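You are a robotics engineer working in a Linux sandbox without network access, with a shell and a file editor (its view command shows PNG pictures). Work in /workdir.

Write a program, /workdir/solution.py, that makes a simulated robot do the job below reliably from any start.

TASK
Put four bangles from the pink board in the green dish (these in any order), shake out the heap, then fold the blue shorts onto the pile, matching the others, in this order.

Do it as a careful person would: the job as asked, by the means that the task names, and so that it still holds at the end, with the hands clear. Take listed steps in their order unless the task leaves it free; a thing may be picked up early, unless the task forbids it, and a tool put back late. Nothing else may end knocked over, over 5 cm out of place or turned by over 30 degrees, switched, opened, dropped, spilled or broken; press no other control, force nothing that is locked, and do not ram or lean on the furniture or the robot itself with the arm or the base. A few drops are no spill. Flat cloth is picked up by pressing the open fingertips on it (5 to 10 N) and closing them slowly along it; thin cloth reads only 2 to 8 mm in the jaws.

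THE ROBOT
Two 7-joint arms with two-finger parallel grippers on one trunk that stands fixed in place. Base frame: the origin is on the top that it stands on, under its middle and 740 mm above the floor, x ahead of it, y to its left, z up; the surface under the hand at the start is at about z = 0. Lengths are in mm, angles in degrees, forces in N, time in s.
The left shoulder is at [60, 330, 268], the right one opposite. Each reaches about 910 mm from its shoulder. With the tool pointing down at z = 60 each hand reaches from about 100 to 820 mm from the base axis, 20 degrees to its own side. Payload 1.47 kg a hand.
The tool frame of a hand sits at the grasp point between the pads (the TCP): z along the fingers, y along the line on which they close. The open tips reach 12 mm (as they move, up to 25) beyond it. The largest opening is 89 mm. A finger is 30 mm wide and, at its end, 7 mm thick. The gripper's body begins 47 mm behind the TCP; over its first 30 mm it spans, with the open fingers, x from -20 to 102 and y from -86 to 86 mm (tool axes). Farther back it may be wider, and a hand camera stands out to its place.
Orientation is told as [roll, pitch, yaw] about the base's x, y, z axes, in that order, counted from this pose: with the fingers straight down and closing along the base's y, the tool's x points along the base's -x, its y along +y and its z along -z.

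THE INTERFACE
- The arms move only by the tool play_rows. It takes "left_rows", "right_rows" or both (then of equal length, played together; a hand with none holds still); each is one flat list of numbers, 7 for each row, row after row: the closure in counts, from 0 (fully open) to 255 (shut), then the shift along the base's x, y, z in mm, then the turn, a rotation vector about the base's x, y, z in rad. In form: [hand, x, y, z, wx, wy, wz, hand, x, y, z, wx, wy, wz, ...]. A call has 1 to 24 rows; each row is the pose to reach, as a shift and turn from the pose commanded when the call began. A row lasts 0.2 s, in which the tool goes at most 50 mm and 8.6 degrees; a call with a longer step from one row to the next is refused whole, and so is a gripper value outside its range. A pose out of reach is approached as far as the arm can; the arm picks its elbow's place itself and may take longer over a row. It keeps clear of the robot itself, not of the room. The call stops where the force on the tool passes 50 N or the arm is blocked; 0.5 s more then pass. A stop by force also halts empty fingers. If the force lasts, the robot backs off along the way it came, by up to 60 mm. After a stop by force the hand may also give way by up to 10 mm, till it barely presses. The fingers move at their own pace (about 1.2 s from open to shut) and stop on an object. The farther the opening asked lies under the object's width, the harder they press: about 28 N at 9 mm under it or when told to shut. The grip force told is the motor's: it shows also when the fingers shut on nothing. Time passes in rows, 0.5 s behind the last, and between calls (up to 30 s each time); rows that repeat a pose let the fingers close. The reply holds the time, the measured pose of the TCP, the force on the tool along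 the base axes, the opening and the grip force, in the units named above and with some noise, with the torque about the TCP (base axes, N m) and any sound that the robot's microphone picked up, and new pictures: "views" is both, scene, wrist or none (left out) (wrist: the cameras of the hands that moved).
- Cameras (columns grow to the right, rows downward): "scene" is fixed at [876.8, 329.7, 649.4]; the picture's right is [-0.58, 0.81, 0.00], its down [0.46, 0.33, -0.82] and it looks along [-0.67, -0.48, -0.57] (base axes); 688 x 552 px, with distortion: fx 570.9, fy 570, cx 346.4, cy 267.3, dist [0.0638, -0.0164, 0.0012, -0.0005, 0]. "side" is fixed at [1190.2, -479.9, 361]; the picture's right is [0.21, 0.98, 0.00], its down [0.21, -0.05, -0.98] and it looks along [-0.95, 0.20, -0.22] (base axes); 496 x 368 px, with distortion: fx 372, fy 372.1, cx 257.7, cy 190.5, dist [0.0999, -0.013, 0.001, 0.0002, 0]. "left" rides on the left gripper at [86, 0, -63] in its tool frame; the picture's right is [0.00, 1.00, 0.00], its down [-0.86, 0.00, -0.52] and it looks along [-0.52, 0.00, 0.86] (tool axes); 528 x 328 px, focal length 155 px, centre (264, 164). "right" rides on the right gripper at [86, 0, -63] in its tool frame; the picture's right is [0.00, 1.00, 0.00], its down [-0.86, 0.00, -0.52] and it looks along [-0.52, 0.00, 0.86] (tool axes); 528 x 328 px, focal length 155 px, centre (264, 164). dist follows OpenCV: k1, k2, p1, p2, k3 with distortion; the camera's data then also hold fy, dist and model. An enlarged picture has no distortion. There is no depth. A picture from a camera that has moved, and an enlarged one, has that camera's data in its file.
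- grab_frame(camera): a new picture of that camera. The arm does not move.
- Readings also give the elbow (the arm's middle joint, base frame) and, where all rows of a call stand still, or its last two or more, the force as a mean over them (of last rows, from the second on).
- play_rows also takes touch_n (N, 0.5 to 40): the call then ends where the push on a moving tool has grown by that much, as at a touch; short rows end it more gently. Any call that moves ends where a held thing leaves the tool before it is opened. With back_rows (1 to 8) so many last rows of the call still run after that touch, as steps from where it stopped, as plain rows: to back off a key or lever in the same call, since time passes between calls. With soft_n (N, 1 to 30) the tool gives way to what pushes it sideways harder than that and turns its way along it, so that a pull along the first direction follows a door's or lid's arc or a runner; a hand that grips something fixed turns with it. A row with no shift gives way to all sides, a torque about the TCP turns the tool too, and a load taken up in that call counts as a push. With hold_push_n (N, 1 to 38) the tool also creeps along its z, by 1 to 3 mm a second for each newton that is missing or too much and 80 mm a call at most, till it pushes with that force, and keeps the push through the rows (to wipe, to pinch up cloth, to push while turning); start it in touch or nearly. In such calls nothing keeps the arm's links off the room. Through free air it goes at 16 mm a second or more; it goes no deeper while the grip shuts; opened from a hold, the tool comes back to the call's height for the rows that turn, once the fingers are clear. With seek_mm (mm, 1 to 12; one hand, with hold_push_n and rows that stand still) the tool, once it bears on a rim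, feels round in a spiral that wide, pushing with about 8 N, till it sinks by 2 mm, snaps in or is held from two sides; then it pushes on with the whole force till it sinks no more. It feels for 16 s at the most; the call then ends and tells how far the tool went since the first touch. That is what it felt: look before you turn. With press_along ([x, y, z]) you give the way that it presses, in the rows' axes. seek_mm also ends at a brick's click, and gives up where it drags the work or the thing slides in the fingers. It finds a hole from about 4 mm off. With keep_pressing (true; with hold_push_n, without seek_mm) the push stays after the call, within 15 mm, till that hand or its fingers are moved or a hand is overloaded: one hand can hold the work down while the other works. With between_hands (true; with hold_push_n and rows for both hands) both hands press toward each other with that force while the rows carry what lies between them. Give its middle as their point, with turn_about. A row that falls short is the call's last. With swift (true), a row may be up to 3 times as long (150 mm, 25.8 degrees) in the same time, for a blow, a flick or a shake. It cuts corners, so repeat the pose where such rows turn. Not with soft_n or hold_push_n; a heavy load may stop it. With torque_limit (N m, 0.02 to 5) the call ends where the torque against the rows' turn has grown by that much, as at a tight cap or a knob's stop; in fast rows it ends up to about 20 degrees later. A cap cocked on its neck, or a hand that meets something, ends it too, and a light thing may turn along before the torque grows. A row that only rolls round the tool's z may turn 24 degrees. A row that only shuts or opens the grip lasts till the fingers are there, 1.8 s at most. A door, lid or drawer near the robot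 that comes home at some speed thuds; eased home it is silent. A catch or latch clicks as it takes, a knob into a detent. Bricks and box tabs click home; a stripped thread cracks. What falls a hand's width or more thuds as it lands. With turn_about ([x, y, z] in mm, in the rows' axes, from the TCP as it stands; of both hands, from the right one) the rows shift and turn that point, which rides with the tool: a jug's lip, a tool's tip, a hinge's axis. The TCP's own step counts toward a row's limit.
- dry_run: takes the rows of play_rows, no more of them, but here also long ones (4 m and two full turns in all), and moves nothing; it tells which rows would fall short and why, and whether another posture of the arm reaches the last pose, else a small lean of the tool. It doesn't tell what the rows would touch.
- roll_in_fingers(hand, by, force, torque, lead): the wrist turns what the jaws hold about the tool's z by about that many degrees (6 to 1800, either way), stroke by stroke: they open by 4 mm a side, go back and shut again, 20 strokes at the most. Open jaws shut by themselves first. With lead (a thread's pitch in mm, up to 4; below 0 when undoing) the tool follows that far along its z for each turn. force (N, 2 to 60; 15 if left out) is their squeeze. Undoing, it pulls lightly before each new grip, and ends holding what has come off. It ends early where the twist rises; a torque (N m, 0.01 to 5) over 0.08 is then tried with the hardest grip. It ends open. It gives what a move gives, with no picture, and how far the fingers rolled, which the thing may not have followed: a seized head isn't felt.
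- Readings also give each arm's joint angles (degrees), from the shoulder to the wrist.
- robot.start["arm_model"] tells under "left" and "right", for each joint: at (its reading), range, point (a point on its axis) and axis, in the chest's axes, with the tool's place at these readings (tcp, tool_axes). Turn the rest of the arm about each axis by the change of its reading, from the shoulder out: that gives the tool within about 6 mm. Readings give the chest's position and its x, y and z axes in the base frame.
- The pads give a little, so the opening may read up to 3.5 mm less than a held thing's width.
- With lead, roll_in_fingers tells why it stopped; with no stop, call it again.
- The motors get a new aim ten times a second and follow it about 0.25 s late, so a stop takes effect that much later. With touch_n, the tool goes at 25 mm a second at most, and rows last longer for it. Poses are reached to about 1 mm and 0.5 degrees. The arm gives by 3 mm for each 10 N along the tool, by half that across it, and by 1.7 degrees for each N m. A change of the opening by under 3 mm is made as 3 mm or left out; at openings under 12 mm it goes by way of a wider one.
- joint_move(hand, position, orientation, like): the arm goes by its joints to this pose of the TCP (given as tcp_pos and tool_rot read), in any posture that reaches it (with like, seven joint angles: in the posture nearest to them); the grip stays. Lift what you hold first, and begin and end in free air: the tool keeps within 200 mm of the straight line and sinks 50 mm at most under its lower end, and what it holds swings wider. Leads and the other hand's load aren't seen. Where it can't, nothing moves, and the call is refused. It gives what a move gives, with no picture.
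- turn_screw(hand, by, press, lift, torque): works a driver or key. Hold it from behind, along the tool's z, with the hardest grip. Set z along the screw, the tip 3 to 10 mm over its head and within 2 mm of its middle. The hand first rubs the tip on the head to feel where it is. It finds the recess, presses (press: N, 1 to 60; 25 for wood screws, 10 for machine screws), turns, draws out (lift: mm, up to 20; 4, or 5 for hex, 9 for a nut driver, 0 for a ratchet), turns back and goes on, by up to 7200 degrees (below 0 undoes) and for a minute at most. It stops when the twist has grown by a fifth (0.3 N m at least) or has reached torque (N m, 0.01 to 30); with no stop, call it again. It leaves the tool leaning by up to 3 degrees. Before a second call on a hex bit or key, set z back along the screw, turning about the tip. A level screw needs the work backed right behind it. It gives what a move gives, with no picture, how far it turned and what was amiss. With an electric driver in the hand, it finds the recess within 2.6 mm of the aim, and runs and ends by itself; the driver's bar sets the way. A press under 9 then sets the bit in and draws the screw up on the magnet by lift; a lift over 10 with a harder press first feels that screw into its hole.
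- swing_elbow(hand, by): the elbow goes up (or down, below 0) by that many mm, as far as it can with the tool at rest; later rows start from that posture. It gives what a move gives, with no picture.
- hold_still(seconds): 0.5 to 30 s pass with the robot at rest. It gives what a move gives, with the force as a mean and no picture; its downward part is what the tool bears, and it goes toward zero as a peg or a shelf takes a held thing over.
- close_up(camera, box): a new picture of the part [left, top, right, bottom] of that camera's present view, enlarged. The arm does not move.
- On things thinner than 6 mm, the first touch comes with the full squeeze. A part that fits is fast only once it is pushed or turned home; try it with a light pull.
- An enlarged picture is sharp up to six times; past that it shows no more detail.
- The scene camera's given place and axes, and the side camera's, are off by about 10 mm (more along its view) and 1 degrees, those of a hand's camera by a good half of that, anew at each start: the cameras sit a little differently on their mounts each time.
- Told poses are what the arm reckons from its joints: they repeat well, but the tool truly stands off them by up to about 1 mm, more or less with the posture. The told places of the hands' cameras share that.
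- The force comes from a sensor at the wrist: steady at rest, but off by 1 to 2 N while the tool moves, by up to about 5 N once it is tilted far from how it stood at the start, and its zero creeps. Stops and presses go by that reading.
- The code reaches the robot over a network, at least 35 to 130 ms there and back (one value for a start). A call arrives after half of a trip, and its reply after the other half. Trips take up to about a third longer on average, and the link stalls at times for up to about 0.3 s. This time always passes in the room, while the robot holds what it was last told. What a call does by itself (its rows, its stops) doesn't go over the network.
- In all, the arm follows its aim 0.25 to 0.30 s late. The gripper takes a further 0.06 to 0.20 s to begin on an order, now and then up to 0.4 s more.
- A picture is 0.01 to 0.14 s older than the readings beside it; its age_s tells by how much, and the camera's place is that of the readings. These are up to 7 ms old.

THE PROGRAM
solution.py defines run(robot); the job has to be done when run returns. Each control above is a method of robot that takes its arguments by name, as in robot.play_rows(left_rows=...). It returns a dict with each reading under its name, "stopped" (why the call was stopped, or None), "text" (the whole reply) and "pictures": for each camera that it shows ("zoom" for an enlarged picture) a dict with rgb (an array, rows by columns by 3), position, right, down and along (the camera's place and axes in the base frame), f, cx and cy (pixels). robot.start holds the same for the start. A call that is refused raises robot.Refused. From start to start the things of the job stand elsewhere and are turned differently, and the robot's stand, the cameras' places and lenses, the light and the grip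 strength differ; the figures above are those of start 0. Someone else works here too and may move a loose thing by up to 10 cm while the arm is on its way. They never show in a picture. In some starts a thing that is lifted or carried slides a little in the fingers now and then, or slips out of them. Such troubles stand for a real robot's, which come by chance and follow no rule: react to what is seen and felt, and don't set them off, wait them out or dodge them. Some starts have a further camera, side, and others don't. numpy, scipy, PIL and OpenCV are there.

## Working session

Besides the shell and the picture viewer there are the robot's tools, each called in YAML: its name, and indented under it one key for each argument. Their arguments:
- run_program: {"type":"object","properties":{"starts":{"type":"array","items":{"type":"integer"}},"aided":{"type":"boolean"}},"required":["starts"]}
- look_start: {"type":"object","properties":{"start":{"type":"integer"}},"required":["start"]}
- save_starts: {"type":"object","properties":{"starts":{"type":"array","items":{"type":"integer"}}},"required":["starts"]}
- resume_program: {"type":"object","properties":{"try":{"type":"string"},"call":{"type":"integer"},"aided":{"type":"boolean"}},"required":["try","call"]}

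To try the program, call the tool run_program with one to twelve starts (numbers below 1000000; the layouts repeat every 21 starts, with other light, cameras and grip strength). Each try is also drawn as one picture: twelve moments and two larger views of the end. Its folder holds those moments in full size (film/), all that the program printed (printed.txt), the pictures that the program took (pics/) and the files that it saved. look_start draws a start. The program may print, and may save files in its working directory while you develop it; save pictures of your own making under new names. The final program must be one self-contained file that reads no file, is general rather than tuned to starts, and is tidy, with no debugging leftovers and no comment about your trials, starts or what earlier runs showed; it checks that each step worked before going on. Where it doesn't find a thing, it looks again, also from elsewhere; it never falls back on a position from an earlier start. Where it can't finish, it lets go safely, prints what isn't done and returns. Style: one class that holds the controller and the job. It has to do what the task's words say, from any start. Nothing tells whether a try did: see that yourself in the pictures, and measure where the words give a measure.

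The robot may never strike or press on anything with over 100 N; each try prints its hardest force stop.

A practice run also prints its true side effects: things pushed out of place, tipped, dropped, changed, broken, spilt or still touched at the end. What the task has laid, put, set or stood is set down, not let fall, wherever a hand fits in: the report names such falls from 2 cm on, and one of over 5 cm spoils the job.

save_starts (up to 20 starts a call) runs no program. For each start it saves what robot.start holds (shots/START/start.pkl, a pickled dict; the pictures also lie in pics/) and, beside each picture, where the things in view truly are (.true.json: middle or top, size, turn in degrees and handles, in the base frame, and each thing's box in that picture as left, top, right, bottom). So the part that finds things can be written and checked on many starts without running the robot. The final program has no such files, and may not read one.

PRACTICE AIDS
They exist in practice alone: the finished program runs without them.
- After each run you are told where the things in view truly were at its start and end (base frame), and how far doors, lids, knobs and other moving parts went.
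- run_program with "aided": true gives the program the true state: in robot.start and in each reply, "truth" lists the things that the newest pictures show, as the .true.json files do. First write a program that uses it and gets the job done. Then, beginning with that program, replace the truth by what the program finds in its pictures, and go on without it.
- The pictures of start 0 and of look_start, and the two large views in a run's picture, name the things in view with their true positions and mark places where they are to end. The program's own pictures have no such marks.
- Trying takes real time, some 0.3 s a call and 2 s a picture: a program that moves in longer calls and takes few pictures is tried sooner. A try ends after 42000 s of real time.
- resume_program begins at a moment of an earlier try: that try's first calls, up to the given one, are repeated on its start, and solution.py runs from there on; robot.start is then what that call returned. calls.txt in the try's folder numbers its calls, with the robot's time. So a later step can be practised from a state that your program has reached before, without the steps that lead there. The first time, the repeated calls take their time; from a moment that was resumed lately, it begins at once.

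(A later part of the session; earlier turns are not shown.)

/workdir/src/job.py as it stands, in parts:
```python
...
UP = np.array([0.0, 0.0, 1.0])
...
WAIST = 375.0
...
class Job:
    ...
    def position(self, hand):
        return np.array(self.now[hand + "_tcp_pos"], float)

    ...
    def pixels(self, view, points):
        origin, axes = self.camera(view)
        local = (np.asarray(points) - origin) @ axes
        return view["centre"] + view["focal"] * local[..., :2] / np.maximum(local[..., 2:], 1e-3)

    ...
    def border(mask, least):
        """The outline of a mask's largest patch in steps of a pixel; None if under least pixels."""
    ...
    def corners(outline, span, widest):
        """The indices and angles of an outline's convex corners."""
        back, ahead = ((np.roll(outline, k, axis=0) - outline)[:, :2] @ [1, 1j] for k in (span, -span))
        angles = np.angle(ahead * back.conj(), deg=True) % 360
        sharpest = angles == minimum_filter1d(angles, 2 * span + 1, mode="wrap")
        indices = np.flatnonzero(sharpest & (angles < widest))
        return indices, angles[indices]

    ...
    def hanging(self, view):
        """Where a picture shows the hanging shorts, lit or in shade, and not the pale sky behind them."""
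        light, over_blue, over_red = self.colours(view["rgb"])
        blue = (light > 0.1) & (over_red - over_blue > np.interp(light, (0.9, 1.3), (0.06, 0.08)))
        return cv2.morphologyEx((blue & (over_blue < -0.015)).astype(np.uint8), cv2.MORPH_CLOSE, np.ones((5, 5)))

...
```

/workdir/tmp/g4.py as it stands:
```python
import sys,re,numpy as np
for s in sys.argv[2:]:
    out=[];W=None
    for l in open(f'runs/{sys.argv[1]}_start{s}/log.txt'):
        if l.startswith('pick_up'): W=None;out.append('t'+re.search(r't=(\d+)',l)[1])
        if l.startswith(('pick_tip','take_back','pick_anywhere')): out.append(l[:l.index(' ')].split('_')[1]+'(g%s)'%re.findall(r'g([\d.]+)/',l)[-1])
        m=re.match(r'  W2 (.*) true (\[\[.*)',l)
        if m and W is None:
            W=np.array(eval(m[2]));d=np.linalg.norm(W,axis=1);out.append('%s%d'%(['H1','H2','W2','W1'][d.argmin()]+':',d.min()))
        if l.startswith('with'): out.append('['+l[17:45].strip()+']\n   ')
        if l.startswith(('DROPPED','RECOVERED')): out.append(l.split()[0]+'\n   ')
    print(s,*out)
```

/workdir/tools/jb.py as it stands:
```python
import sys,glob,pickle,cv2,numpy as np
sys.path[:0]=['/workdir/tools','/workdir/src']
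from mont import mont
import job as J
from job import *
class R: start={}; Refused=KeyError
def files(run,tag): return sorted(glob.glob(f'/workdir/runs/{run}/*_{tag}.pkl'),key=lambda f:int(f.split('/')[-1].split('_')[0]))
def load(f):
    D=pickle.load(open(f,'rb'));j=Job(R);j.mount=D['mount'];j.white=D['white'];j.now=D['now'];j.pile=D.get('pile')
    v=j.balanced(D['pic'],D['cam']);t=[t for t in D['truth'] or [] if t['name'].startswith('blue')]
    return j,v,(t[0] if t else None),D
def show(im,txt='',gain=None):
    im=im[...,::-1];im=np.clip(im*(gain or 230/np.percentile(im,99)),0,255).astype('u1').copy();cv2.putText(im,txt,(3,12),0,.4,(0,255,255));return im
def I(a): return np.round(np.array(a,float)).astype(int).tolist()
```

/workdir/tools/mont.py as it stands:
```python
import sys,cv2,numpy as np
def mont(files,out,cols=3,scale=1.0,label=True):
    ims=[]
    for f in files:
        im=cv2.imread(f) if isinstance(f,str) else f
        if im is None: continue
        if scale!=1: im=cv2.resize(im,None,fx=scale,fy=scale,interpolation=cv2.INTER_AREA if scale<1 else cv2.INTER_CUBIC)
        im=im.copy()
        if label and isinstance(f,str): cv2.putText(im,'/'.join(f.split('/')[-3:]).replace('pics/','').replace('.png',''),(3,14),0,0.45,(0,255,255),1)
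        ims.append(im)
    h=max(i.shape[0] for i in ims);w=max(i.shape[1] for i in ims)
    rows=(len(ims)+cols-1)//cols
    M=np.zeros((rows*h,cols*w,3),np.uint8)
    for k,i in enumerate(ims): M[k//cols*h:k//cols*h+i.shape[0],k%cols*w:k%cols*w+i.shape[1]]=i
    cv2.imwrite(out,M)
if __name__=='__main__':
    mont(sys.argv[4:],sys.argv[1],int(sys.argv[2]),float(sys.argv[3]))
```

run_program:
  starts: [3,5,9,12,7,0,1,2,4,6]
  aided: true

```text
start 3: the program ran to its end; ended at 693 s after 401 calls; force stops 0; side effects: none; picture: runs/064_start3/film.png
truly, at the start (base frame, mm): bangle middle [527.0, -122.0, 15.0], turned 119.0 degrees; keep dish top [482.0, 121.0, 10.0], turned 87.0 degrees; bangle middle [543.0, -23.0, 15.0], turned 15.0 degrees; bangle middle [427.0, -14.0, 15.0], turned -93.0 degrees; bangle middle [426.0, -96.0, 15.0], turned -93.0 degrees; blue denim shorts middle [143.0, -727.0, 33.0], its own corners (two of the hem, then the upper outer ends) [[99.0, -812.0, 2.0], [201.0, -752.0, 1.0], [182.0, -689.0, 3.0], [5.0, -715.0, 6.0]], the middle of its top edge [142.0, -622.0, 1.0], 24% lying open; green dish middle [482.0, 121.0, 19.0], turned 87.0 degrees; pink board middle [326.0, 40.0, 3.0], turned 87.0 degrees; folded cream shorts middle [241.0, 52.0, 34.0], turned 88.0 degrees; folded black shorts middle [249.0, 50.0, 15.0], turned 85.0 degrees
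truly, at the end (base frame, mm): bangle middle [517.0, 151.0, 19.0], turned 16.0 degrees; keep dish top [483.0, 121.0, 10.0], turned 87.0 degrees; bangle middle [453.0, 155.0, 19.0], turned -92.0 degrees; bangle middle [512.0, 89.0, 19.0], turned 120.0 degrees; bangle middle [450.0, 93.0, 19.0], turned -48.0 degrees; blue denim shorts middle [227.0, -676.0, 18.0], its own corners (two of the hem, then the upper outer ends) [[464.0, -532.0, 17.0], [408.0, -593.0, 7.0], [79.0, -736.0, 43.0], [172.0, -632.0, 28.0]], the middle of its top edge [157.0, -646.0, 72.0], 35% lying open; yellow small plug middle [341.0, 395.0, 6.0], turned 90.0 degrees; yellow wide plug middle [340.0, 455.0, 6.0], turned 90.0 degrees; yellow lead middle [459.0, 425.0, 2.0]; white small plug middle [339.0, 509.0, 6.0], turned 90.0 degrees; white wide plug middle [340.0, 569.0, 6.0], turned 90.0 degrees; green dish middle [483.0, 121.0, 19.0], turned 87.0 degrees

start 5: the program ran to its end; ended at 637 s after 387 calls; force stops 0; side effects: none; picture: runs/064_start5/film.png
truly, at the start (base frame, mm): bangle middle [516.0, 38.0, 15.0], turned -89.0 degrees; keep dish top [477.0, 178.0, 10.0], turned 91.0 degrees; bangle middle [522.0, -45.0, 15.0], turned -89.0 degrees; bangle middle [401.0, -269.0, 9.0], turned 169.0 degrees; bangle middle [430.0, 39.0, 15.0], turned -89.0 degrees; blue denim shorts middle [173.0, -789.0, 27.0], its own corners (two of the hem, then the upper outer ends) [[86.0, -826.0, -1.0], [205.0, -830.0, -14.0], [229.0, -781.0, 3.0], [72.0, -692.0, 6.0]], the middle of its top edge [237.0, -703.0, 1.0], 23% lying open; folded cream shorts middle [240.0, 92.0, 34.0], turned 92.0 degrees; pink board middle [326.0, 86.0, 3.0], turned 91.0 degrees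; folded black shorts middle [249.0, 95.0, 15.0], turned 89.0 degrees; green dish middle [477.0, 178.0, 19.0], turned 91.0 degrees
truly, at the end (base frame, mm): bangle middle [507.0, 210.0, 19.0], turned -94.0 degrees; keep dish top [477.0, 178.0, 10.0], turned 91.0 degrees; bangle middle [444.0, 208.0, 19.0], turned -83.0 degrees; bangle middle [509.0, 148.0, 19.0], turned -89.0 degrees; bangle middle [445.0, 147.0, 19.0], turned 162.0 degrees; blue denim shorts middle [352.0, -681.0, 10.0], its own corners (two of the hem, then the upper outer ends) [[642.0, -674.0, -10.0], [-31.0, -748.0, 23.0], [397.0, -616.0, 1.0], [597.0, -625.0, 17.0]], the middle of its top edge [443.0, -535.0, 7.0], 47% lying open; yellow small plug middle [341.0, 395.0, 6.0], turned 90.0 degrees; yellow wide plug middle [340.0, 455.0, 6.0], turned 90.0 degrees; yellow lead middle [459.0, 425.0, 2.0]; white small plug middle [339.0, 509.0, 6.0], turned 90.0 degrees; green dish middle [477.0, 178.0, 19.0], turned 91.0 degrees; folded cream shorts middle [240.0, 92.0, 34.0], turned 92.0 degrees; pink board middle [326.0, 86.0, 3.0], turned 91.0 degrees
truly, parts that move: pink mailer front wall turns from 90 (shut) to 0 (open) degrees: 0 at the start, 0 to 0 on the way, 0 at the end; pink mailer right front ear turns from 90 (shut) to 0 (open) degrees: -0 at the start, -0 to -0 on the way, -0 at the end; pink mailer left front ear turns from 90 (shut) to 0 (open) degrees: -0 at the start, -0 to -0 on the way, -0 at the end; pink mailer right outer wall turns from 90 (shut) to 0 (open) degrees: 0 at the start, 0 to 0 on the way, 0 at the end; pink mailer left inner wall turns from 90 (shut) to 0 (open) degrees: 0 at the start, 0 to 0 on the way, 0 at the end; pink mailer left wall top turns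 from 90 (shut) to 0 (open) degrees: 0 at the start, 0 to 0 on the way, 0 at the end; pink mailer left outer wall turns from 90 (shut) to 0 (open) degrees: 0 at the start, 0 to 0 on the way, 0 at the end; pink mailer right wall top turns from 90 (shut) to 0 (open) degrees: 0 at the start, 0 to 0 on the way, 0 at the end

start 9: the program ran to its end; ended at 296 s after 262 calls; force stops 0; side effects: none; picture: runs/064_start9/film.png
truly, at the start (base frame, mm): bangle middle [518.0, -243.0, 9.0], turned 116.0 degrees; keep dish top [462.0, 159.0, 10.0], turned 94.0 degrees; bangle middle [425.0, 18.0, 15.0], turned -86.0 degrees; bangle middle [550.0, -99.0, 13.0], turned -110.0 degrees; bangle middle [511.0, 22.0, 15.0], turned -86.0 degrees; blue denim shorts middle [197.0, -739.0, 33.0], its own corners (two of the hem, then the upper outer ends) [[130.0, -808.0, 2.0], [245.0, -780.0, 1.0], [246.0, -714.0, 3.0], [69.0, -688.0, 6.0]], the middle of its top edge [226.0, -639.0, 1.0], 24% lying open; folded cream shorts middle [232.0, 58.0, 34.0], turned 96.0 degrees; folded black shorts middle [240.0, 63.0, 15.0], turned 93.0 degrees; pink board middle [318.0, 58.0, 3.0], turned 94.0 degrees; green dish middle [462.0, 159.0, 19.0], turned 94.0 degrees
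truly, at the end (base frame, mm): bangle middle [492.0, 195.0, 19.0], turned -85.0 degrees; keep dish top [462.0, 159.0, 10.0], turned 94.0 degrees; bangle middle [429.0, 189.0, 19.0], turned -85.0 degrees; bangle middle [498.0, 132.0, 19.0], turned -106.0 degrees; bangle middle [435.0, 128.0, 19.0], turned 116.0 degrees; blue denim shorts middle [445.0, -560.0, 27.0], its own corners (two of the hem, then the upper outer ends) [[447.0, -544.0, 5.0], [396.0, -639.0, 2.0], [534.0, -482.0, 1.0], [394.0, -418.0, 10.0]], the middle of its top edge [539.0, -490.0, 49.0], 25% lying open; yellow small plug middle [341.0, 395.0, 6.0], turned 90.0 degrees; yellow wide plug middle [340.0, 455.0, 6.0], turned 90.0 degrees; yellow lead middle [459.0, 425.0, 2.0]; white small plug middle [339.0, 509.0, 6.0], turned 90.0 degrees; green dish middle [462.0, 159.0, 19.0], turned 94.0 degrees; white wide plug middle [340.0, 569.0, 6.0], turned 90.0 degrees
truly, parts that move: pink mailer front wall turns from 90 (shut) to 0 (open) degrees: 0 at the start, 0 to 0 on the way, 0 at the end; pink mailer right front ear turns from 90 (shut) to 0 (open) degrees: -0 at the start, -0 to -0 on the way, -0 at the end; pink mailer left front ear turns from 90 (shut) to 0 (open) degrees: -0 at the start, -0 to -0 on the way, -0 at the end

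start 12: the program ran to its end; ended at 633 s after 360 calls; force stops 0; side effects: none; picture: runs/064_start12/film.png
truly, at the start (base frame, mm): bangle middle [531.0, -229.0, 15.0], turned 29.0 degrees; keep dish top [495.0, 10.0, 10.0], turned 88.0 degrees; bangle middle [419.0, -339.0, 9.0], turned -60.0 degrees; bangle middle [582.0, -120.0, 15.0], turned -165.0 degrees; bangle middle [442.0, -126.0, 15.0], turned -92.0 degrees; blue denim shorts middle [220.0, -822.0, 33.0], its own corners (two of the hem, then the upper outer ends) [[132.0, -859.0, 1.0], [249.0, -879.0, 1.0], [275.0, -817.0, 3.0], [122.0, -725.0, 6.0]], the middle of its top edge [287.0, -741.0, 1.0], 24% lying open; folded cream shorts middle [254.0, -65.0, 34.0], turned 90.0 degrees; folded black shorts middle [264.0, -65.0, 15.0], turned 87.0 degrees; pink board middle [340.0, -75.0, 3.0], turned 88.0 degrees; green dish middle [495.0, 10.0, 19.0], turned 88.0 degrees
truly, at the end (base frame, mm): bangle middle [527.0, 40.0, 19.0], turned -130.0 degrees; keep dish top [495.0, 10.0, 10.0], turned 88.0 degrees; bangle middle [465.0, 41.0, 19.0], turned -154.0 degrees; bangle middle [525.0, -23.0, 19.0], turned 23.0 degrees; bangle middle [464.0, -21.0, 19.0], turned -60.0 degrees; blue denim shorts middle [266.0, -69.0, 55.0], its own corners (two of the hem, then the upper outer ends) [[197.0, 100.0, 47.0], [173.0, 84.0, 50.0], [129.0, -27.0, 45.0], [137.0, -37.0, 66.0]], the middle of its top edge [127.0, -189.0, 76.0], 31% lying open; folded cream shorts middle [255.0, -65.0, 34.0], turned 89.0 degrees; folded black shorts middle [264.0, -65.0, 15.0], turned 87.0 degrees; yellow wide plug middle [340.0, 355.0, 6.0], turned 90.0 degrees; yellow small plug middle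 [341.0, 295.0, 6.0], turned 90.0 degrees; white small plug middle [339.0, 409.0, 6.0], turned 90.0 degrees; yellow lead middle [459.0, 325.0, 2.0]; white wide plug middle [340.0, 469.0, 6.0], turned 90.0 degrees; pink board middle [340.0, -75.0, 3.0], turned 88.0 degrees; white lead middle [460.0, 439.0, 2.0]

start 7: the program ran to its end; ended at 710 s after 411 calls; force stops 0; side effects: none; picture: runs/064_start7/film.png
truly, at the start (base frame, mm): bangle middle [428.0, -74.0, 15.0], turned -92.0 degrees; keep dish top [480.0, 144.0, 10.0], turned 88.0 degrees; bangle middle [536.0, -79.0, 15.0], turned 91.0 degrees; bangle middle [427.0, 8.0, 15.0], turned -92.0 degrees; bangle middle [526.0, 16.0, 15.0], turned -70.0 degrees; blue denim shorts middle [166.0, -776.0, 30.0], its own corners (two of the hem, then the upper outer ends) [[79.0, -813.0, 2.0], [196.0, -830.0, -5.0], [221.0, -770.0, 3.0], [67.0, -679.0, 6.0]], the middle of its top edge [232.0, -693.0, 1.0], 24% lying open; green dish middle [480.0, 144.0, 19.0], turned 88.0 degrees; pink board middle [325.0, 60.0, 3.0], turned 88.0 degrees; folded cream shorts middle [240.0, 70.0, 34.0], turned 89.0 degrees; folded black shorts middle [249.0, 70.0, 15.0], turned 87.0 degrees
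truly, at the end (base frame, mm): bangle middle [515.0, 174.0, 19.0], turned -71.0 degrees; keep dish top [480.0, 144.0, 10.0], turned 88.0 degrees; bangle middle [452.0, 175.0, 19.0], turned -106.0 degrees; bangle middle [512.0, 111.0, 19.0], turned -47.0 degrees; bangle middle [450.0, 113.0, 19.0], turned 93.0 degrees; blue denim shorts middle [411.0, -369.0, 7.0], its own corners (two of the hem, then the upper outer ends) [[637.0, -549.0, -34.0], [637.0, -217.0, -49.0], [185.0, -240.0, 3.0], [208.0, -425.0, 18.0]], the middle of its top edge [155.0, -435.0, 3.0], 69% lying open; yellow small plug middle [341.0, 395.0, 6.0], turned 90.0 degrees; yellow wide plug middle [340.0, 455.0, 6.0], turned 90.0 degrees; yellow lead middle [459.0, 425.0, 2.0]; white small plug middle [339.0, 509.0, 6.0], turned 90.0 degrees; green dish middle [480.0, 144.0, 19.0], turned 88.0 degrees; white wide plug middle [340.0, 569.0, 6.0], turned 90.0 degrees; folded cream shorts middle [240.0, 70.0, 34.0], turned 89.0 degrees
truly, parts that move: pink mailer front wall turns from 90 (shut) to 0 (open) degrees: 0 at the start, 0 to 0 on the way, 0 at the end; pink mailer left front ear turns from 90 (shut) to 0 (open) degrees: -0 at the start, -0 to -0 on the way, -0 at the end; pink mailer right front ear turns from 90 (shut) to 0 (open) degrees: -0 at the start, -0 to -0 on the way, -0 at the end

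start 0: the program ran to its end; ended at 652 s after 338 calls; force stops 0; side effects: denim shorts is still touched; picture: runs/064_start0/film.png
truly, at the start (base frame, mm): bangle middle [531.0, -172.0, 14.0], turned 71.0 degrees; keep dish top [488.0, 99.0, 10.0], turned 86.0 degrees; bangle middle [431.0, -35.0, 15.0], turned -94.0 degrees; bangle middle [530.0, -62.0, 15.0], turned 27.0 degrees; bangle middle [430.0, -318.0, 9.0], turned 39.0 degrees; blue denim shorts middle [187.0, -687.0, 33.0], its own corners (two of the hem, then the upper outer ends) [[115.0, -749.0, 1.0], [232.0, -732.0, 1.0], [238.0, -666.0, 3.0], [64.0, -624.0, 6.0]], the middle of its top edge [225.0, -589.0, 1.0], 24% lying open; folded cream shorts middle [245.0, 32.0, 34.0], turned 88.0 degrees; pink board middle [330.0, 19.0, 3.0], turned 86.0 degrees; folded black shorts middle [253.0, 29.0, 15.0], turned 85.0 degrees; green dish middle [488.0, 99.0, 19.0], turned 86.0 degrees
truly, at the end (base frame, mm): bangle middle [531.0, -172.0, 14.0], turned 71.0 degrees; keep dish top [488.0, 99.0, 10.0], turned 86.0 degrees; bangle middle [431.0, -35.0, 15.0], turned -94.0 degrees; bangle middle [530.0, -62.0, 15.0], turned 27.0 degrees; bangle middle [438.0, -316.0, 9.0], turned 36.0 degrees; blue denim shorts middle [236.0, -678.0, 297.0], its own corners (two of the hem, then the upper outer ends) [[121.0, -758.0, 4.0], [286.0, -605.0, 159.0], [258.0, -690.0, 581.0], [315.0, -613.0, 304.0]], the middle of its top edge [290.0, -662.0, 490.0], 17% lying open; yellow small plug middle [341.0, 345.0, 6.0], turned 90.0 degrees; yellow wide plug middle [340.0, 405.0, 6.0], turned 90.0 degrees; white small plug middle [339.0, 459.0, 6.0], turned 90.0 degrees; yellow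 lead middle [459.0, 375.0, 2.0]; white wide plug middle [340.0, 519.0, 6.0], turned 90.0 degrees; white lead middle [460.0, 489.0, 2.0]
truly, parts that move: pink mailer left front ear turns from 90 (shut) to 0 (open) degrees: -0 at the start, -0 to -0 on the way, -0 at the end; pink mailer left inner wall turns from 90 (shut) to 0 (open) degrees: 0 at the start, 0 to 0 on the way, 0 at the end; pink mailer left wall top turns from 90 (shut) to 0 (open) degrees: 0 at the start, 0 to 0 on the way, 0 at the end; pink mailer left outer wall turns from 90 (shut) to 0 (open) degrees: 0 at the start, 0 to 0 on the way, 0 at the end

start 1: the program ran to its end; ended at 685 s after 349 calls; force stops 0; side effects: denim shorts is still touched; picture: runs/064_start1/film.png
truly, at the start (base frame, mm): bangle middle [553.0, -103.0, 13.0], turned 87.0 degrees; keep dish top [471.0, 159.0, 10.0], turned 89.0 degrees; bangle middle [424.0, -61.0, 15.0], turned -91.0 degrees; bangle middle [507.0, 18.0, 15.0], turned -91.0 degrees; bangle middle [421.0, 22.0, 15.0], turned -91.0 degrees; blue denim shorts middle [241.0, -706.0, 33.0], its own corners (two of the hem, then the upper outer ends) [[173.0, -774.0, 1.0], [288.0, -748.0, 1.0], [290.0, -682.0, 3.0], [114.0, -652.0, 6.0]], the middle of its top edge [272.0, -606.0, 1.0], 24% lying open; folded cream shorts middle [232.0, 80.0, 34.0], turned 90.0 degrees; folded black shorts middle [242.0, 81.0, 15.0], turned 88.0 degrees; pink board middle [318.0, 71.0, 3.0], turned 89.0 degrees; green dish middle [471.0, 159.0, 19.0], turned 89.0 degrees
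truly, at the end (base frame, mm): bangle middle [553.0, -103.0, 13.0], turned 87.0 degrees; keep dish top [471.0, 159.0, 10.0], turned 89.0 degrees; bangle middle [424.0, -61.0, 15.0], turned -91.0 degrees; bangle middle [507.0, 18.0, 15.0], turned -91.0 degrees; bangle middle [421.0, 22.0, 15.0], turned -91.0 degrees; blue denim shorts middle [240.0, -673.0, 292.0], its own corners (two of the hem, then the upper outer ends) [[278.0, -623.0, 535.0], [171.0, -593.0, 24.0], [280.0, -630.0, 64.0], [197.0, -709.0, 207.0]], the middle of its top edge [324.0, -698.0, 141.0], 12% lying open; yellow small plug middle [341.0, 395.0, 6.0], turned 90.0 degrees; yellow wide plug middle [340.0, 455.0, 6.0], turned 90.0 degrees; yellow lead middle [459.0, 425.0, 2.0]; white small plug middle [339.0, 509.0, 6.0], turned 90.0 degrees; green dish middle [471.0, 159.0, 19.0], turned 89.0 degrees; folded cream shorts middle [232.0, 80.0, 34.0], turned 90.0 degrees; white wide plug middle [340.0, 569.0, 6.0], turned 90.0 degrees
truly, parts that move: pink mailer left inner wall turns from 90 (shut) to 0 (open) degrees: 0 at the start, 0 to 0 on the way, 0 at the end; pink mailer left front ear turns from 90 (shut) to 0 (open) degrees: -0 at the start, -0 to -0 on the way, -0 at the end; pink mailer left wall top turns from 90 (shut) to 0 (open) degrees: 0 at the start, 0 to 0 on the way, 0 at the end; pink mailer left outer wall turns from 90 (shut) to 0 (open) degrees: 0 at the start, 0 to 0 on the way, 0 at the end

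start 2: the program ran to its end; ended at 650 s after 340 calls; force stops 0; side effects: denim shorts is still touched; picture: runs/064_start2/film.png
truly, at the start (base frame, mm): bangle middle [571.0, -136.0, 15.0], turned -28.0 degrees; keep dish top [486.0, -1.0, 10.0], turned 91.0 degrees; bangle middle [531.0, -223.0, 15.0], turned -89.0 degrees; bangle middle [472.0, -364.0, 9.0], turned -30.0 degrees; bangle middle [439.0, -139.0, 15.0], turned -89.0 degrees; blue denim shorts middle [248.0, -807.0, 33.0], its own corners (two of the hem, then the upper outer ends) [[186.0, -879.0, 1.0], [300.0, -845.0, 1.0], [296.0, -778.0, 3.0], [117.0, -763.0, 6.0]], the middle of its top edge [272.0, -704.0, 1.0], 24% lying open; green dish middle [486.0, -1.0, 19.0], turned 91.0 degrees; pink board middle [335.0, -92.0, 3.0], turned 91.0 degrees; folded cream shorts middle [249.0, -86.0, 34.0], turned 92.0 degrees; folded black shorts middle [259.0, -83.0, 15.0], turned 89.0 degrees
truly, at the end (base frame, mm): bangle middle [571.0, -136.0, 15.0], turned -28.0 degrees; keep dish top [486.0, -1.0, 10.0], turned 91.0 degrees; bangle middle [531.0, -223.0, 15.0], turned -89.0 degrees; bangle middle [472.0, -365.0, 9.0], turned -28.0 degrees; bangle middle [439.0, -139.0, 15.0], turned -89.0 degrees; blue denim shorts middle [236.0, -678.0, 330.0], its own corners (two of the hem, then the upper outer ends) [[228.0, -596.0, 233.0], [190.0, -731.0, 6.0], [304.0, -735.0, 295.0], [235.0, -666.0, 595.0]], the middle of its top edge [270.0, -692.0, 477.0], 12% lying open; yellow wide plug middle [340.0, 355.0, 6.0], turned 90.0 degrees; yellow small plug middle [341.0, 295.0, 6.0], turned 90.0 degrees; white small plug middle [339.0, 409.0, 6.0], turned 90.0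 degrees; white wide plug middle [340.0, 469.0, 6.0], turned 90.0 degrees; yellow lead middle [459.0, 325.0, 2.0]; white lead middle [460.0, 439.0, 2.0]; wiring chart middle [100.0, 610.0, 172.0], turned 90.0 degrees

start 4: the program ran to its end; ended at 689 s after 351 calls; force stops 0; side effects: denim shorts is still touched; picture: runs/064_start4/film.png
truly, at the start (base frame, mm): bangle middle [429.0, -249.0, 9.0], turned 140.0 degrees; keep dish top [464.0, 177.0, 10.0], turned 94.0 degrees; bangle middle [521.0, -43.0, 15.0], turned -86.0 degrees; bangle middle [425.0, 36.0, 15.0], turned -86.0 degrees; bangle middle [547.0, 45.0, 15.0], turned -112.0 degrees; blue denim shorts middle [115.0, -661.0, 33.0], its own corners (two of the hem, then the upper outer ends) [[43.0, -723.0, 1.0], [160.0, -706.0, 1.0], [166.0, -640.0, 3.0], [-8.0, -598.0, 6.0]], the middle of its top edge [153.0, -563.0, 1.0], 24% lying open; folded cream shorts middle [232.0, 79.0, 34.0], turned 95.0 degrees; folded black shorts middle [241.0, 85.0, 15.0], turned 92.0 degrees; pink board middle [318.0, 77.0, 3.0], turned 94.0 degrees; green dish middle [464.0, 177.0, 19.0], turned 94.0 degrees
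truly, at the end (base frame, mm): bangle middle [429.0, -249.0, 9.0], turned 140.0 degrees; keep dish top [464.0, 177.0, 10.0], turned 94.0 degrees; bangle middle [521.0, -43.0, 15.0], turned -86.0 degrees; bangle middle [425.0, 36.0, 15.0], turned -86.0 degrees; bangle middle [547.0, 45.0, 15.0], turned -112.0 degrees; blue denim shorts middle [236.0, -694.0, 329.0], its own corners (two of the hem, then the upper outer ends) [[247.0, -625.0, 249.0], [228.0, -760.0, 2.0], [319.0, -677.0, 261.0], [247.0, -675.0, 602.0]], the middle of its top edge [292.0, -681.0, 439.0], 12% lying open; yellow small plug middle [341.0, 395.0, 6.0], turned 90.0 degrees; yellow wide plug middle [340.0, 455.0, 6.0], turned 90.0 degrees; yellow lead middle [459.0, 425.0, 2.0]; white small plug middle [339.0, 509.0, 6.0], turned 90.0 degrees; green dish middle [464.0, 177.0, 19.0], turned 94.0 degrees; folded cream shorts middle [232.0, 79.0, 34.0], turned 95.0 degrees; white wide plug middle [340.0, 569.0, 6.0], turned 90.0 degrees

start 6: the program ran to its end; ended at 649 s after 437 calls; force stops 0; side effects: denim shorts on the floor; picture: runs/064_start6/film.png
truly, at the start (base frame, mm): bangle middle [564.0, 55.0, 15.0], turned 175.0 degrees; keep dish top [479.0, 171.0, 10.0], turned 93.0 degrees; bangle middle [533.0, -49.0, 15.0], turned -87.0 degrees; bangle middle [414.0, -273.0, 9.0], turned -2.0 degrees; bangle middle [438.0, 31.0, 15.0], turned -87.0 degrees; blue denim shorts middle [98.0, -720.0, 33.0], its own corners (two of the hem, then the upper outer ends) [[54.0, -805.0, 1.0], [156.0, -746.0, 1.0], [138.0, -682.0, 3.0], [-40.0, -708.0, 6.0]], the middle of its top edge [97.0, -615.0, 1.0], 24% lying open; pink board middle [331.0, 74.0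, 3.0], turned 93.0 degrees; green dish middle [479.0, 171.0, 19.0], turned 93.0 degrees; folded cream shorts middle [245.0, 77.0, 34.0], turned 94.0 degrees; folded black shorts middle [254.0, 83.0, 15.0], turned 91.0 degrees
truly, at the end (base frame, mm): bangle middle [564.0, 55.0, 15.0], turned 175.0 degrees; keep dish top [479.0, 171.0, 10.0], turned 93.0 degrees; bangle middle [533.0, -49.0, 15.0], turned -87.0 degrees; bangle middle [413.0, -273.0, 9.0], turned -2.0 degrees; bangle middle [438.0, 31.0, 15.0], turned -87.0 degrees; blue denim shorts middle [700.0, -384.0, -712.0], its own corners (two of the hem, then the upper outer ends) [[797.0, -438.0, -738.0], [739.0, -273.0, -691.0], [552.0, -512.0, -732.0], [691.0, -313.0, -738.0]], the middle of its top edge [590.0, -375.0, -735.0], 24% lying open; yellow small plug middle [341.0, 395.0, 6.0], turned 90.0 degrees; yellow wide plug middle [340.0, 455.0, 6.0], turned 90.0 degrees; folded cream shorts middle [245.0, 77.0, 34.0], turned 94.0 degrees; yellow lead middle [459.0, 425.0, 2.0]; white small plug middle [339.0, 509.0, 6.0], turned 90.0 degrees; folded black shorts middle [254.0, 83.0, 15.0], turned 91.0 degrees; green dish middle [479.0, 171.0, 19.0], turned 93.0 degrees; pink board middle [331.0, 74.0, 3.0], turned 93.0 degrees; white wide plug middle [340.0, 569.0, 6.0], turned 90.0 degrees
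```

```bash
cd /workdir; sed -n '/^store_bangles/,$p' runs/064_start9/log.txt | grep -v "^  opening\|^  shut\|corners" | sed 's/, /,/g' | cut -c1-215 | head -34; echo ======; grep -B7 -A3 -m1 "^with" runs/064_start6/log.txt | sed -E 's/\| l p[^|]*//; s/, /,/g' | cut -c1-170
```

```text
store_bangles #92 t=112 | l p[330,330,380] f[0,0,0] g88.9/0 q[2,-39,-2,125,-1,94,-119] | r p[420,109,170] f[0,0,0] g88.9/0 q[31,14,21,115,-8,38,5]
  joint_move right [31,14,21,115,-8,38,5] -> [-73,-30,-6,114,10,92,-78] None
pick_corner #105 t=127 | l p[330,330,380] f[0,0,0] g88.9/0 q[2,-39,-2,125,-1,94,-119] | r p[93,-686,29] f[1,0,7] g11.2/21 q[-80,4,-5,152,1,24,-35]
lift #107 t=132 | l p[330,330,380] f[0,0,0] g88.9/0 q[2,-39,-2,125,-1,94,-119] | r p[189,-741,622] f[1,0,-4] g9.9/17 q[-73,-9,0,67,0,97,-22]
pick_up #107 t=132 | l p[330,330,380] f[0,0,0] g88.9/0 q[2,-39,-2,125,-1,94,-119] | r p[189,-741,622] f[1,0,-4] g9.9/17 q[-73,-9,0,67,0,97,-22]
  W2 False true [[-6,-10,-460],[100,-24,-627],[-106,-22,-337],[6,8,-23]]
  W2 False true [[3,-22,-458],[99,9,-628],[-63,-91,-347],[2,2,-26]]
  W2 False true [[27,-22,-461],[35,83,-628],[49,-118,-345],[4,-7,-25]]
  W2 [318,-410,309] true [[-4,0,-472],[114,-2,-628],[-101,11,-324],[17,9,-23]]
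take_free_corner #144 t=192 | l p[387,-333,323] f[0,0,1] g2.4/28 q[38,31,24,104,154,60,-173] | r p[420,-420,630] f[0,0,-4] g5.9/7 q[-87,-25,34,70,36,110,145]
stretch_and_shake #155 t=203 | l p[375,-314,366] f[1,-2,1] g2.4/28 q[38,19,25,101,138,30,-152] | r p[386,-577,559] f[0,3,-5] g4.4/28 q[-157,-53,34,88,80,131,162]
lay_open #157 t=205 | l p[430,-290,371] f[-1,-5,2] g2.4/28 q[36,19,24,97,130,22,-146] | r p[412,-569,550] f[0,5,-6] g4.4/28 q[-160,-58,33,90,87,133,175]
fold_once #157 t=205 | l p[430,-290,371] f[-1,-5,2] g2.4/28 q[36,19,24,97,130,22,-146] | r p[412,-569,550] f[0,5,-6] g4.4/28 q[-160,-58,33,90,87,133,175]
with the shorts: a pose is out of reach
  joint_move left [36,19,24,97,130,22,-146] -> [1,-39,-1,125,0,94,-120] None
going straight,as the joint move was refused: it found no way there; nothing moved
put_down #165 t=216 | l p[331,329,380] f[0,0,0] g88.9/0 q[1,-39,0,125,0,93,-119] | r p[412,-570,550] f[0,0,-4] g4.4/28 q[-159,-58,33,90,87,133,175]
with the shorts: a pose is out of reach
going straight,as the joint move was refused: it found no way there; nothing moved
put_down #171 t=222 | l p[331,329,380] f[0,0,0] g49.9/0 q[1,-39,0,125,0,93,-119] | r p[413,-570,547] f[0,0,-3] g4.4/28 q[-159,-58,33,90,86,133,175]
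with the shorts: a pose is out of reach
going straight,as the joint move was refused: it found no way there; nothing moved
put_down #177 t=227 | l p[331,329,380] f[0,0,0] g49.9/0 q[1,-39,0,125,0,93,-119] | r p[413,-570,545] f[0,-1,-3] g4.4/28 q[-159,-59,33,90,86,133,176]
with the shorts: a pose is out of reach
going straight,as the joint move was refused: it found no way there; nothing moved
put_down #183 t=232 | l p[331,329,380] f[0,0,0] g49.9/0 q[1,-39,0,125,0,93,-119] | r p[415,-569,543] f[0,-1,-3] g4.4/28 q[-159,-59,34,90,86,133,175]
with the shorts: a pose is out of reach
going straight,as the joint move was refused: it found no way there; nothing moved
put_down #189 t=237 | l p[331,329,380] f[0,0,0] g49.9/0 q[1,-39,0,125,0,93,-119] | r p[415,-570,540] f[0,0,-4] g4.4/28 q[-159,-59,34,91,86,133,175]
with the shorts: a pose is out of reach
going straight,as the joint move was refused: it found no way there; nothing moved
put_down #195 t=242 | l p[331,329,380] f[0,0,0] g49.9/0 q[1,-39,0,125,0,93,-119] | r p[416,-568,538] f[0,0,-4] g4.4/27 q[-160,-60,33,91,86,134,175]
with the shorts: a pose is out of reach
going straight,as the joint move was refused: it found no way there; nothing moved
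======
  opening #66 t=128 | r p[463,-541,34] f[-1,1,7] g3.2/8 q[-26,17,-1,132,1,31,30]
  shut #69 t=138 | r p[465,-541,34] f[-1,0,7] g3.6/4 q[-26,17,-2,132,1,31,30]
pick_anywhere #69 t=138 | r p[465,-541,34] f[-1,0,7] g3.6/4 q[-26,17,-2,132,1,31,30]
lift #71 t=143 | r p[457,-407,621] f[0,0,-3] g3.2/4 q[-18,-13,5,71,2,98,46]
  opening #71 t=143 
  STOP stopped in row 7 (right hand): the held thing left the tool; the commanded pose is now the measured one
put_down #75 t=147 | r p[479,-399,661] f[0,0,0] g0.0/6 q[-12,-14,-2,70,7,89,-1]
with the shorts: stopped in row 7 (right hand): the held thing left the tool; the commanded pose is now the measured one
  opening #75 t=147 
  opening #77 t=149 | r p[479,-399,660] f[0,0,0] g0.0/23 q[-12,-14,-2,70,7,89,-1]
put_down #79 t=151 | r p[479,-399,660] f[0,0,0] g49.7/0 q[-12,-14,-2,70,7,89,-1]
```

```bash
cd /workdir; sed -i "s/'pick_tip','take_back'/'pick_tip','take_back','pick_anywhere'/" tmp/g4.py; python3 tmp/g4.py 064 3 5 7 12 | cut -c1-120; grep -h "folded \[" runs/064_*/log.txt; for s in 0 1 2 4 6; do echo "== $s"; grep -E "^LOOK|^with" runs/064_start$s/log.txt | uniq | sed "s/[' ]//g; s/LOOK//" | cut -c1-42 | paste -sd' ' | fold -w 200; done
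```

```text
3 t158 W1:33 [the fold does not match the]
    back(g8.4) t453 W2:18 [the waistband's other end wa]
    anywhere(g4.8) anywhere(g4.0) t685 [no end of the waistband show]
   
5 t141 W1:21 [the fold does not match the]
    back(g4.3) t421 W2:14 [the waistband's other end wa]
    anywhere(g9.8) t557 H2:16 [the waistband's other end wa]
    t628 [no end of the waistband show]
   
7 t129 W1:21 [the fold does not match the]
    back(g88.8) anywhere(g4.0) anywhere(g8.4) anywhere(g3.6) t647 W1:106 [the shorts do not lie open]
   
12 t129 W1:21 [the fold does not match the]
    back(g4.6) t409 W2:30
  folded [4, -4, 3, 0] pile [390, -219, 38] -0.9
  folded [-1, -8, -6, 2] pile [390, -219, 38] -0.9
  folded [-3, 0, -3, 9] pile [373, -110, 38] -2.4
  folded [3, -5, -3, 3] pile [381, -61, 38] 2.3
  folded [-2, -5, -4, -2] pile [374, -89, 38] -1.1
== 0
[(0.1,H108),(-2.3,H130),(-2.4,W95)] [(-0.2,W7),(-0.2,W103),(-1.8,W15)] [(0.5,H172),(0.3,H171),(-1.6,W14)] [(-0.2,H48),(-2.1,W112),(-2.3,W111)] [(-0.0,H21),(-0.1,H73),(-0.1,H77)] [(0.0,H43),(-0.9,H45),
(-4.3,W65)] [(-0.2,W89),(-0.2,W217),(-2.0,W211)] [(1.7,W8),(1.6,H43),(0.5,H45)] [(0.7,H202),(0.3,H197),(-1.8,W9)] [(0.6,H138),(0.4,W34),(-0.3,H139)] [(2.0,W11),(0.4,H218),(0.3,H223)] [(0.6,H135),(0.2,
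H137),(-1.8,W40)] [(0.6,H165),(0.0,W94),(-0.1,H165)]
== 1
[(1.0,W95),(-0.8,W95),(-1.1,W7)] [(0.4,H140),(0.3,W122),(0.0,W10)] [(0.6,H169),(0.1,H170),(0.1,W12)] [(0.5,W221),(0.3,H202),(-0.5,W219)] [(0.4,H133),(0.1,H132),(-5.6,W143)] [(1.7,W9),(0.0,W11),(-4.5,W
78)] [(1.3,W8),(0.2,W7)] [(-8.0,W30),(-8.2,W28),(-8.2,H93)] [(-1.1,H221),(-1.8,H221),(-2.8,W18)] [(0.6,W98),(0.5,H103),(0.2,W99)] [(-3.0,H43),(-3.8,H45)] [(1.2,W7),(0.3,W10),(-3.5,H128)] [(-0.8,W115),
(-1.4,W102),(-7.9,H23)] [(-0.0,H115),(-0.1,H110),(-4.6,W28)]
== 2
[(1.0,H125),(-0.6,W86),(-0.7,H86)] [(-1.6,H65),(-2.8,H80),(-3.0,W5)] [(-0.0,H153),(-0.1,H33),(-0.6,H38)] [(0.2,H229),(-0.0,H237),(-0.2,H148)] [(-1.2,H51),(-1.4,H51),(-3.8,W168)] [(1.2,W11),(0.3,W18),(
0.2,H15)] [(0.2,H64),(0.0,H85),(0.0,H80)] [(1.3,H153),(0.8,H152),(-2.6,W110)] [(0.7,H224),(0.3,W228),(-0.2,W7)] [(0.6,W5),(-0.7,H158),(-1.9,W12)] [(0.9,W97),(-0.2,W31),(-0.6,W33)] [(0.7,W149),(0.4,W15
4),(0.0,W121)] [(0.8,W5),(0.4,H122),(0.3,H121)]
== 4
[(-0.6,W119),(-1.6,W122),(-2.0,W52)] [(0.3,W180),(0.2,H142),(-0.1,W186)] [(1.2,W5),(0.9,H226),(-0.1,H225)] [(0.2,W174),(-0.9,W156),(-1.1,W101)] [(0.5,H89),(0.2,H89),(-0.2,H135)] [(-1.2,W8),(-1.2,W8),(
-3.7,H126)] [(-0.2,H112),(-0.9,H110),(-1.6,W39)] [(2.1,W3),(0.4,W6),(-1.4,H97)] [(1.0,W142),(-0.1,W143),(-3.4,H62)] [(0.9,W3),(0.2,W13),(-0.6,H172)] [(1.4,H175),(1.1,H177),(-0.9,H75)] [(0.7,W11),(-0.5
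,W70),(-0.6,W92)] [(-0.1,W4),(-0.7,W13),(-2.1,H146)]
== 6
[(0.6,H25),(0.2,H27),(-3.1,H130)] withtheshorts:stoppedinrow7(righthand):the [(0.2,W74),(-0.0,W16),(-0.1,W67)] [(0.9,W6),(-0.6,W3),(-2.7,H21)] [(0.1,H157),(-0.3,H177),(-2.8,H171)] [(2.1,W5),(0.5,W9),(
-2.9,H36)] withtheshorts:stoppedinrow14(righthand):th withtheshorts:theshortsarenotinsight
```

```bash
cd /workdir; grep -B6 "row 14" runs/064_start6/log.txt | sed -E 's/\| l p[^|]*//; s/, /,/g' | cut -c1-150 | head -8; echo; for d in runs/052_* runs/062_* runs/063_start{0,3,5,7,9,12} runs/064_start{3,5,7,9,12}; do sed '/^take_free_corner/q' $d/log.txt | awk -v d=${d#runs/} '/  W2/{n++; if($2=="False")f++} /^take_free_corner/{match($0,/q\[[^]]*\]$/); q=substr($0,RSTART); gsub(/ /,"",q); split(q,a,","); printf "%s looks=%d miss=%d J1=%s J7=%s\n", d,n,f,substr(a[1],3),a[7]}'; done | paste - - - | column -t; grep -A3 "^take_back" runs/064_start7/log.txt | head -2 | cut -c1-100; cat > tmp/g8.py <<'E'
import sys;sys.path[:0]=['/workdir/tools']
from jb import *
out=[]
for f in files(sys.argv[1],'take_free_corner')[:int(sys.argv[2])]:
    j,v,t,D=load(f);im=show(v['rgb'],f.split('/')[-1][:3])
    o=j.border(j.hanging(v),1500);top=j.position('right')
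    d=np.linalg.norm(v['origin']-top+WAIST*UP)
    for i,a in zip(*j.corners(o,max(5,int(18*v['focal']/d)),145)): cv2.circle(im,I(o[i]),3,(0,0,255),1)
    if t: cv2.circle(im,I(j.pixels(v,np.array(t['own_corners'][2]))),6,(0,255,0),1)
    out.append(im[:260,120:400])
mont(out,'tmp/a.png',6)
E
python3 tmp/g8.py 064_start9 12
```

```text
LOOK [(2.1,'W5'),(0.5,'W9'),(-2.9,'H36')]
  joint_move right [-79,-2,48,120,2,61,29] -> [-58,-2,27,120,1,61,29] None
  shut #165 t=305 | r p[456,-567,28] f[-1,-1,8] g11.5/21 q[-53,20,22,130,-15,32,41]
pick_anywhere #165 t=305 | r p[456,-567,28] f[-1,-1,8] g11.5/21 q[-53,20,22,130,-15,32,41]
lift #167 t=310 | r p[218,-643,620] f[0,0,-3] g10.8/19 q[-64,-23,0,79,0,99,-3]
  opening #167 t=310 
  STOP stopped in row 14 (right hand): the held thing left the tool; the commanded pose is now the measured one
put_down #173 t=322 | r p[600,-439,172] f[0,0,0] g0.0/23 q[-44,6,32,132,-2,16,10]

take_back #267 t=466 | l p[330, 330, 380] f[0, 0, 0] g50.0/0 q[2, -39, -1, 126, -1, 93, -119] | r p[
  corners [(2.02, [2, -164], 2), (0.49, [-17, -5], 15)]bash: column: command not found
```

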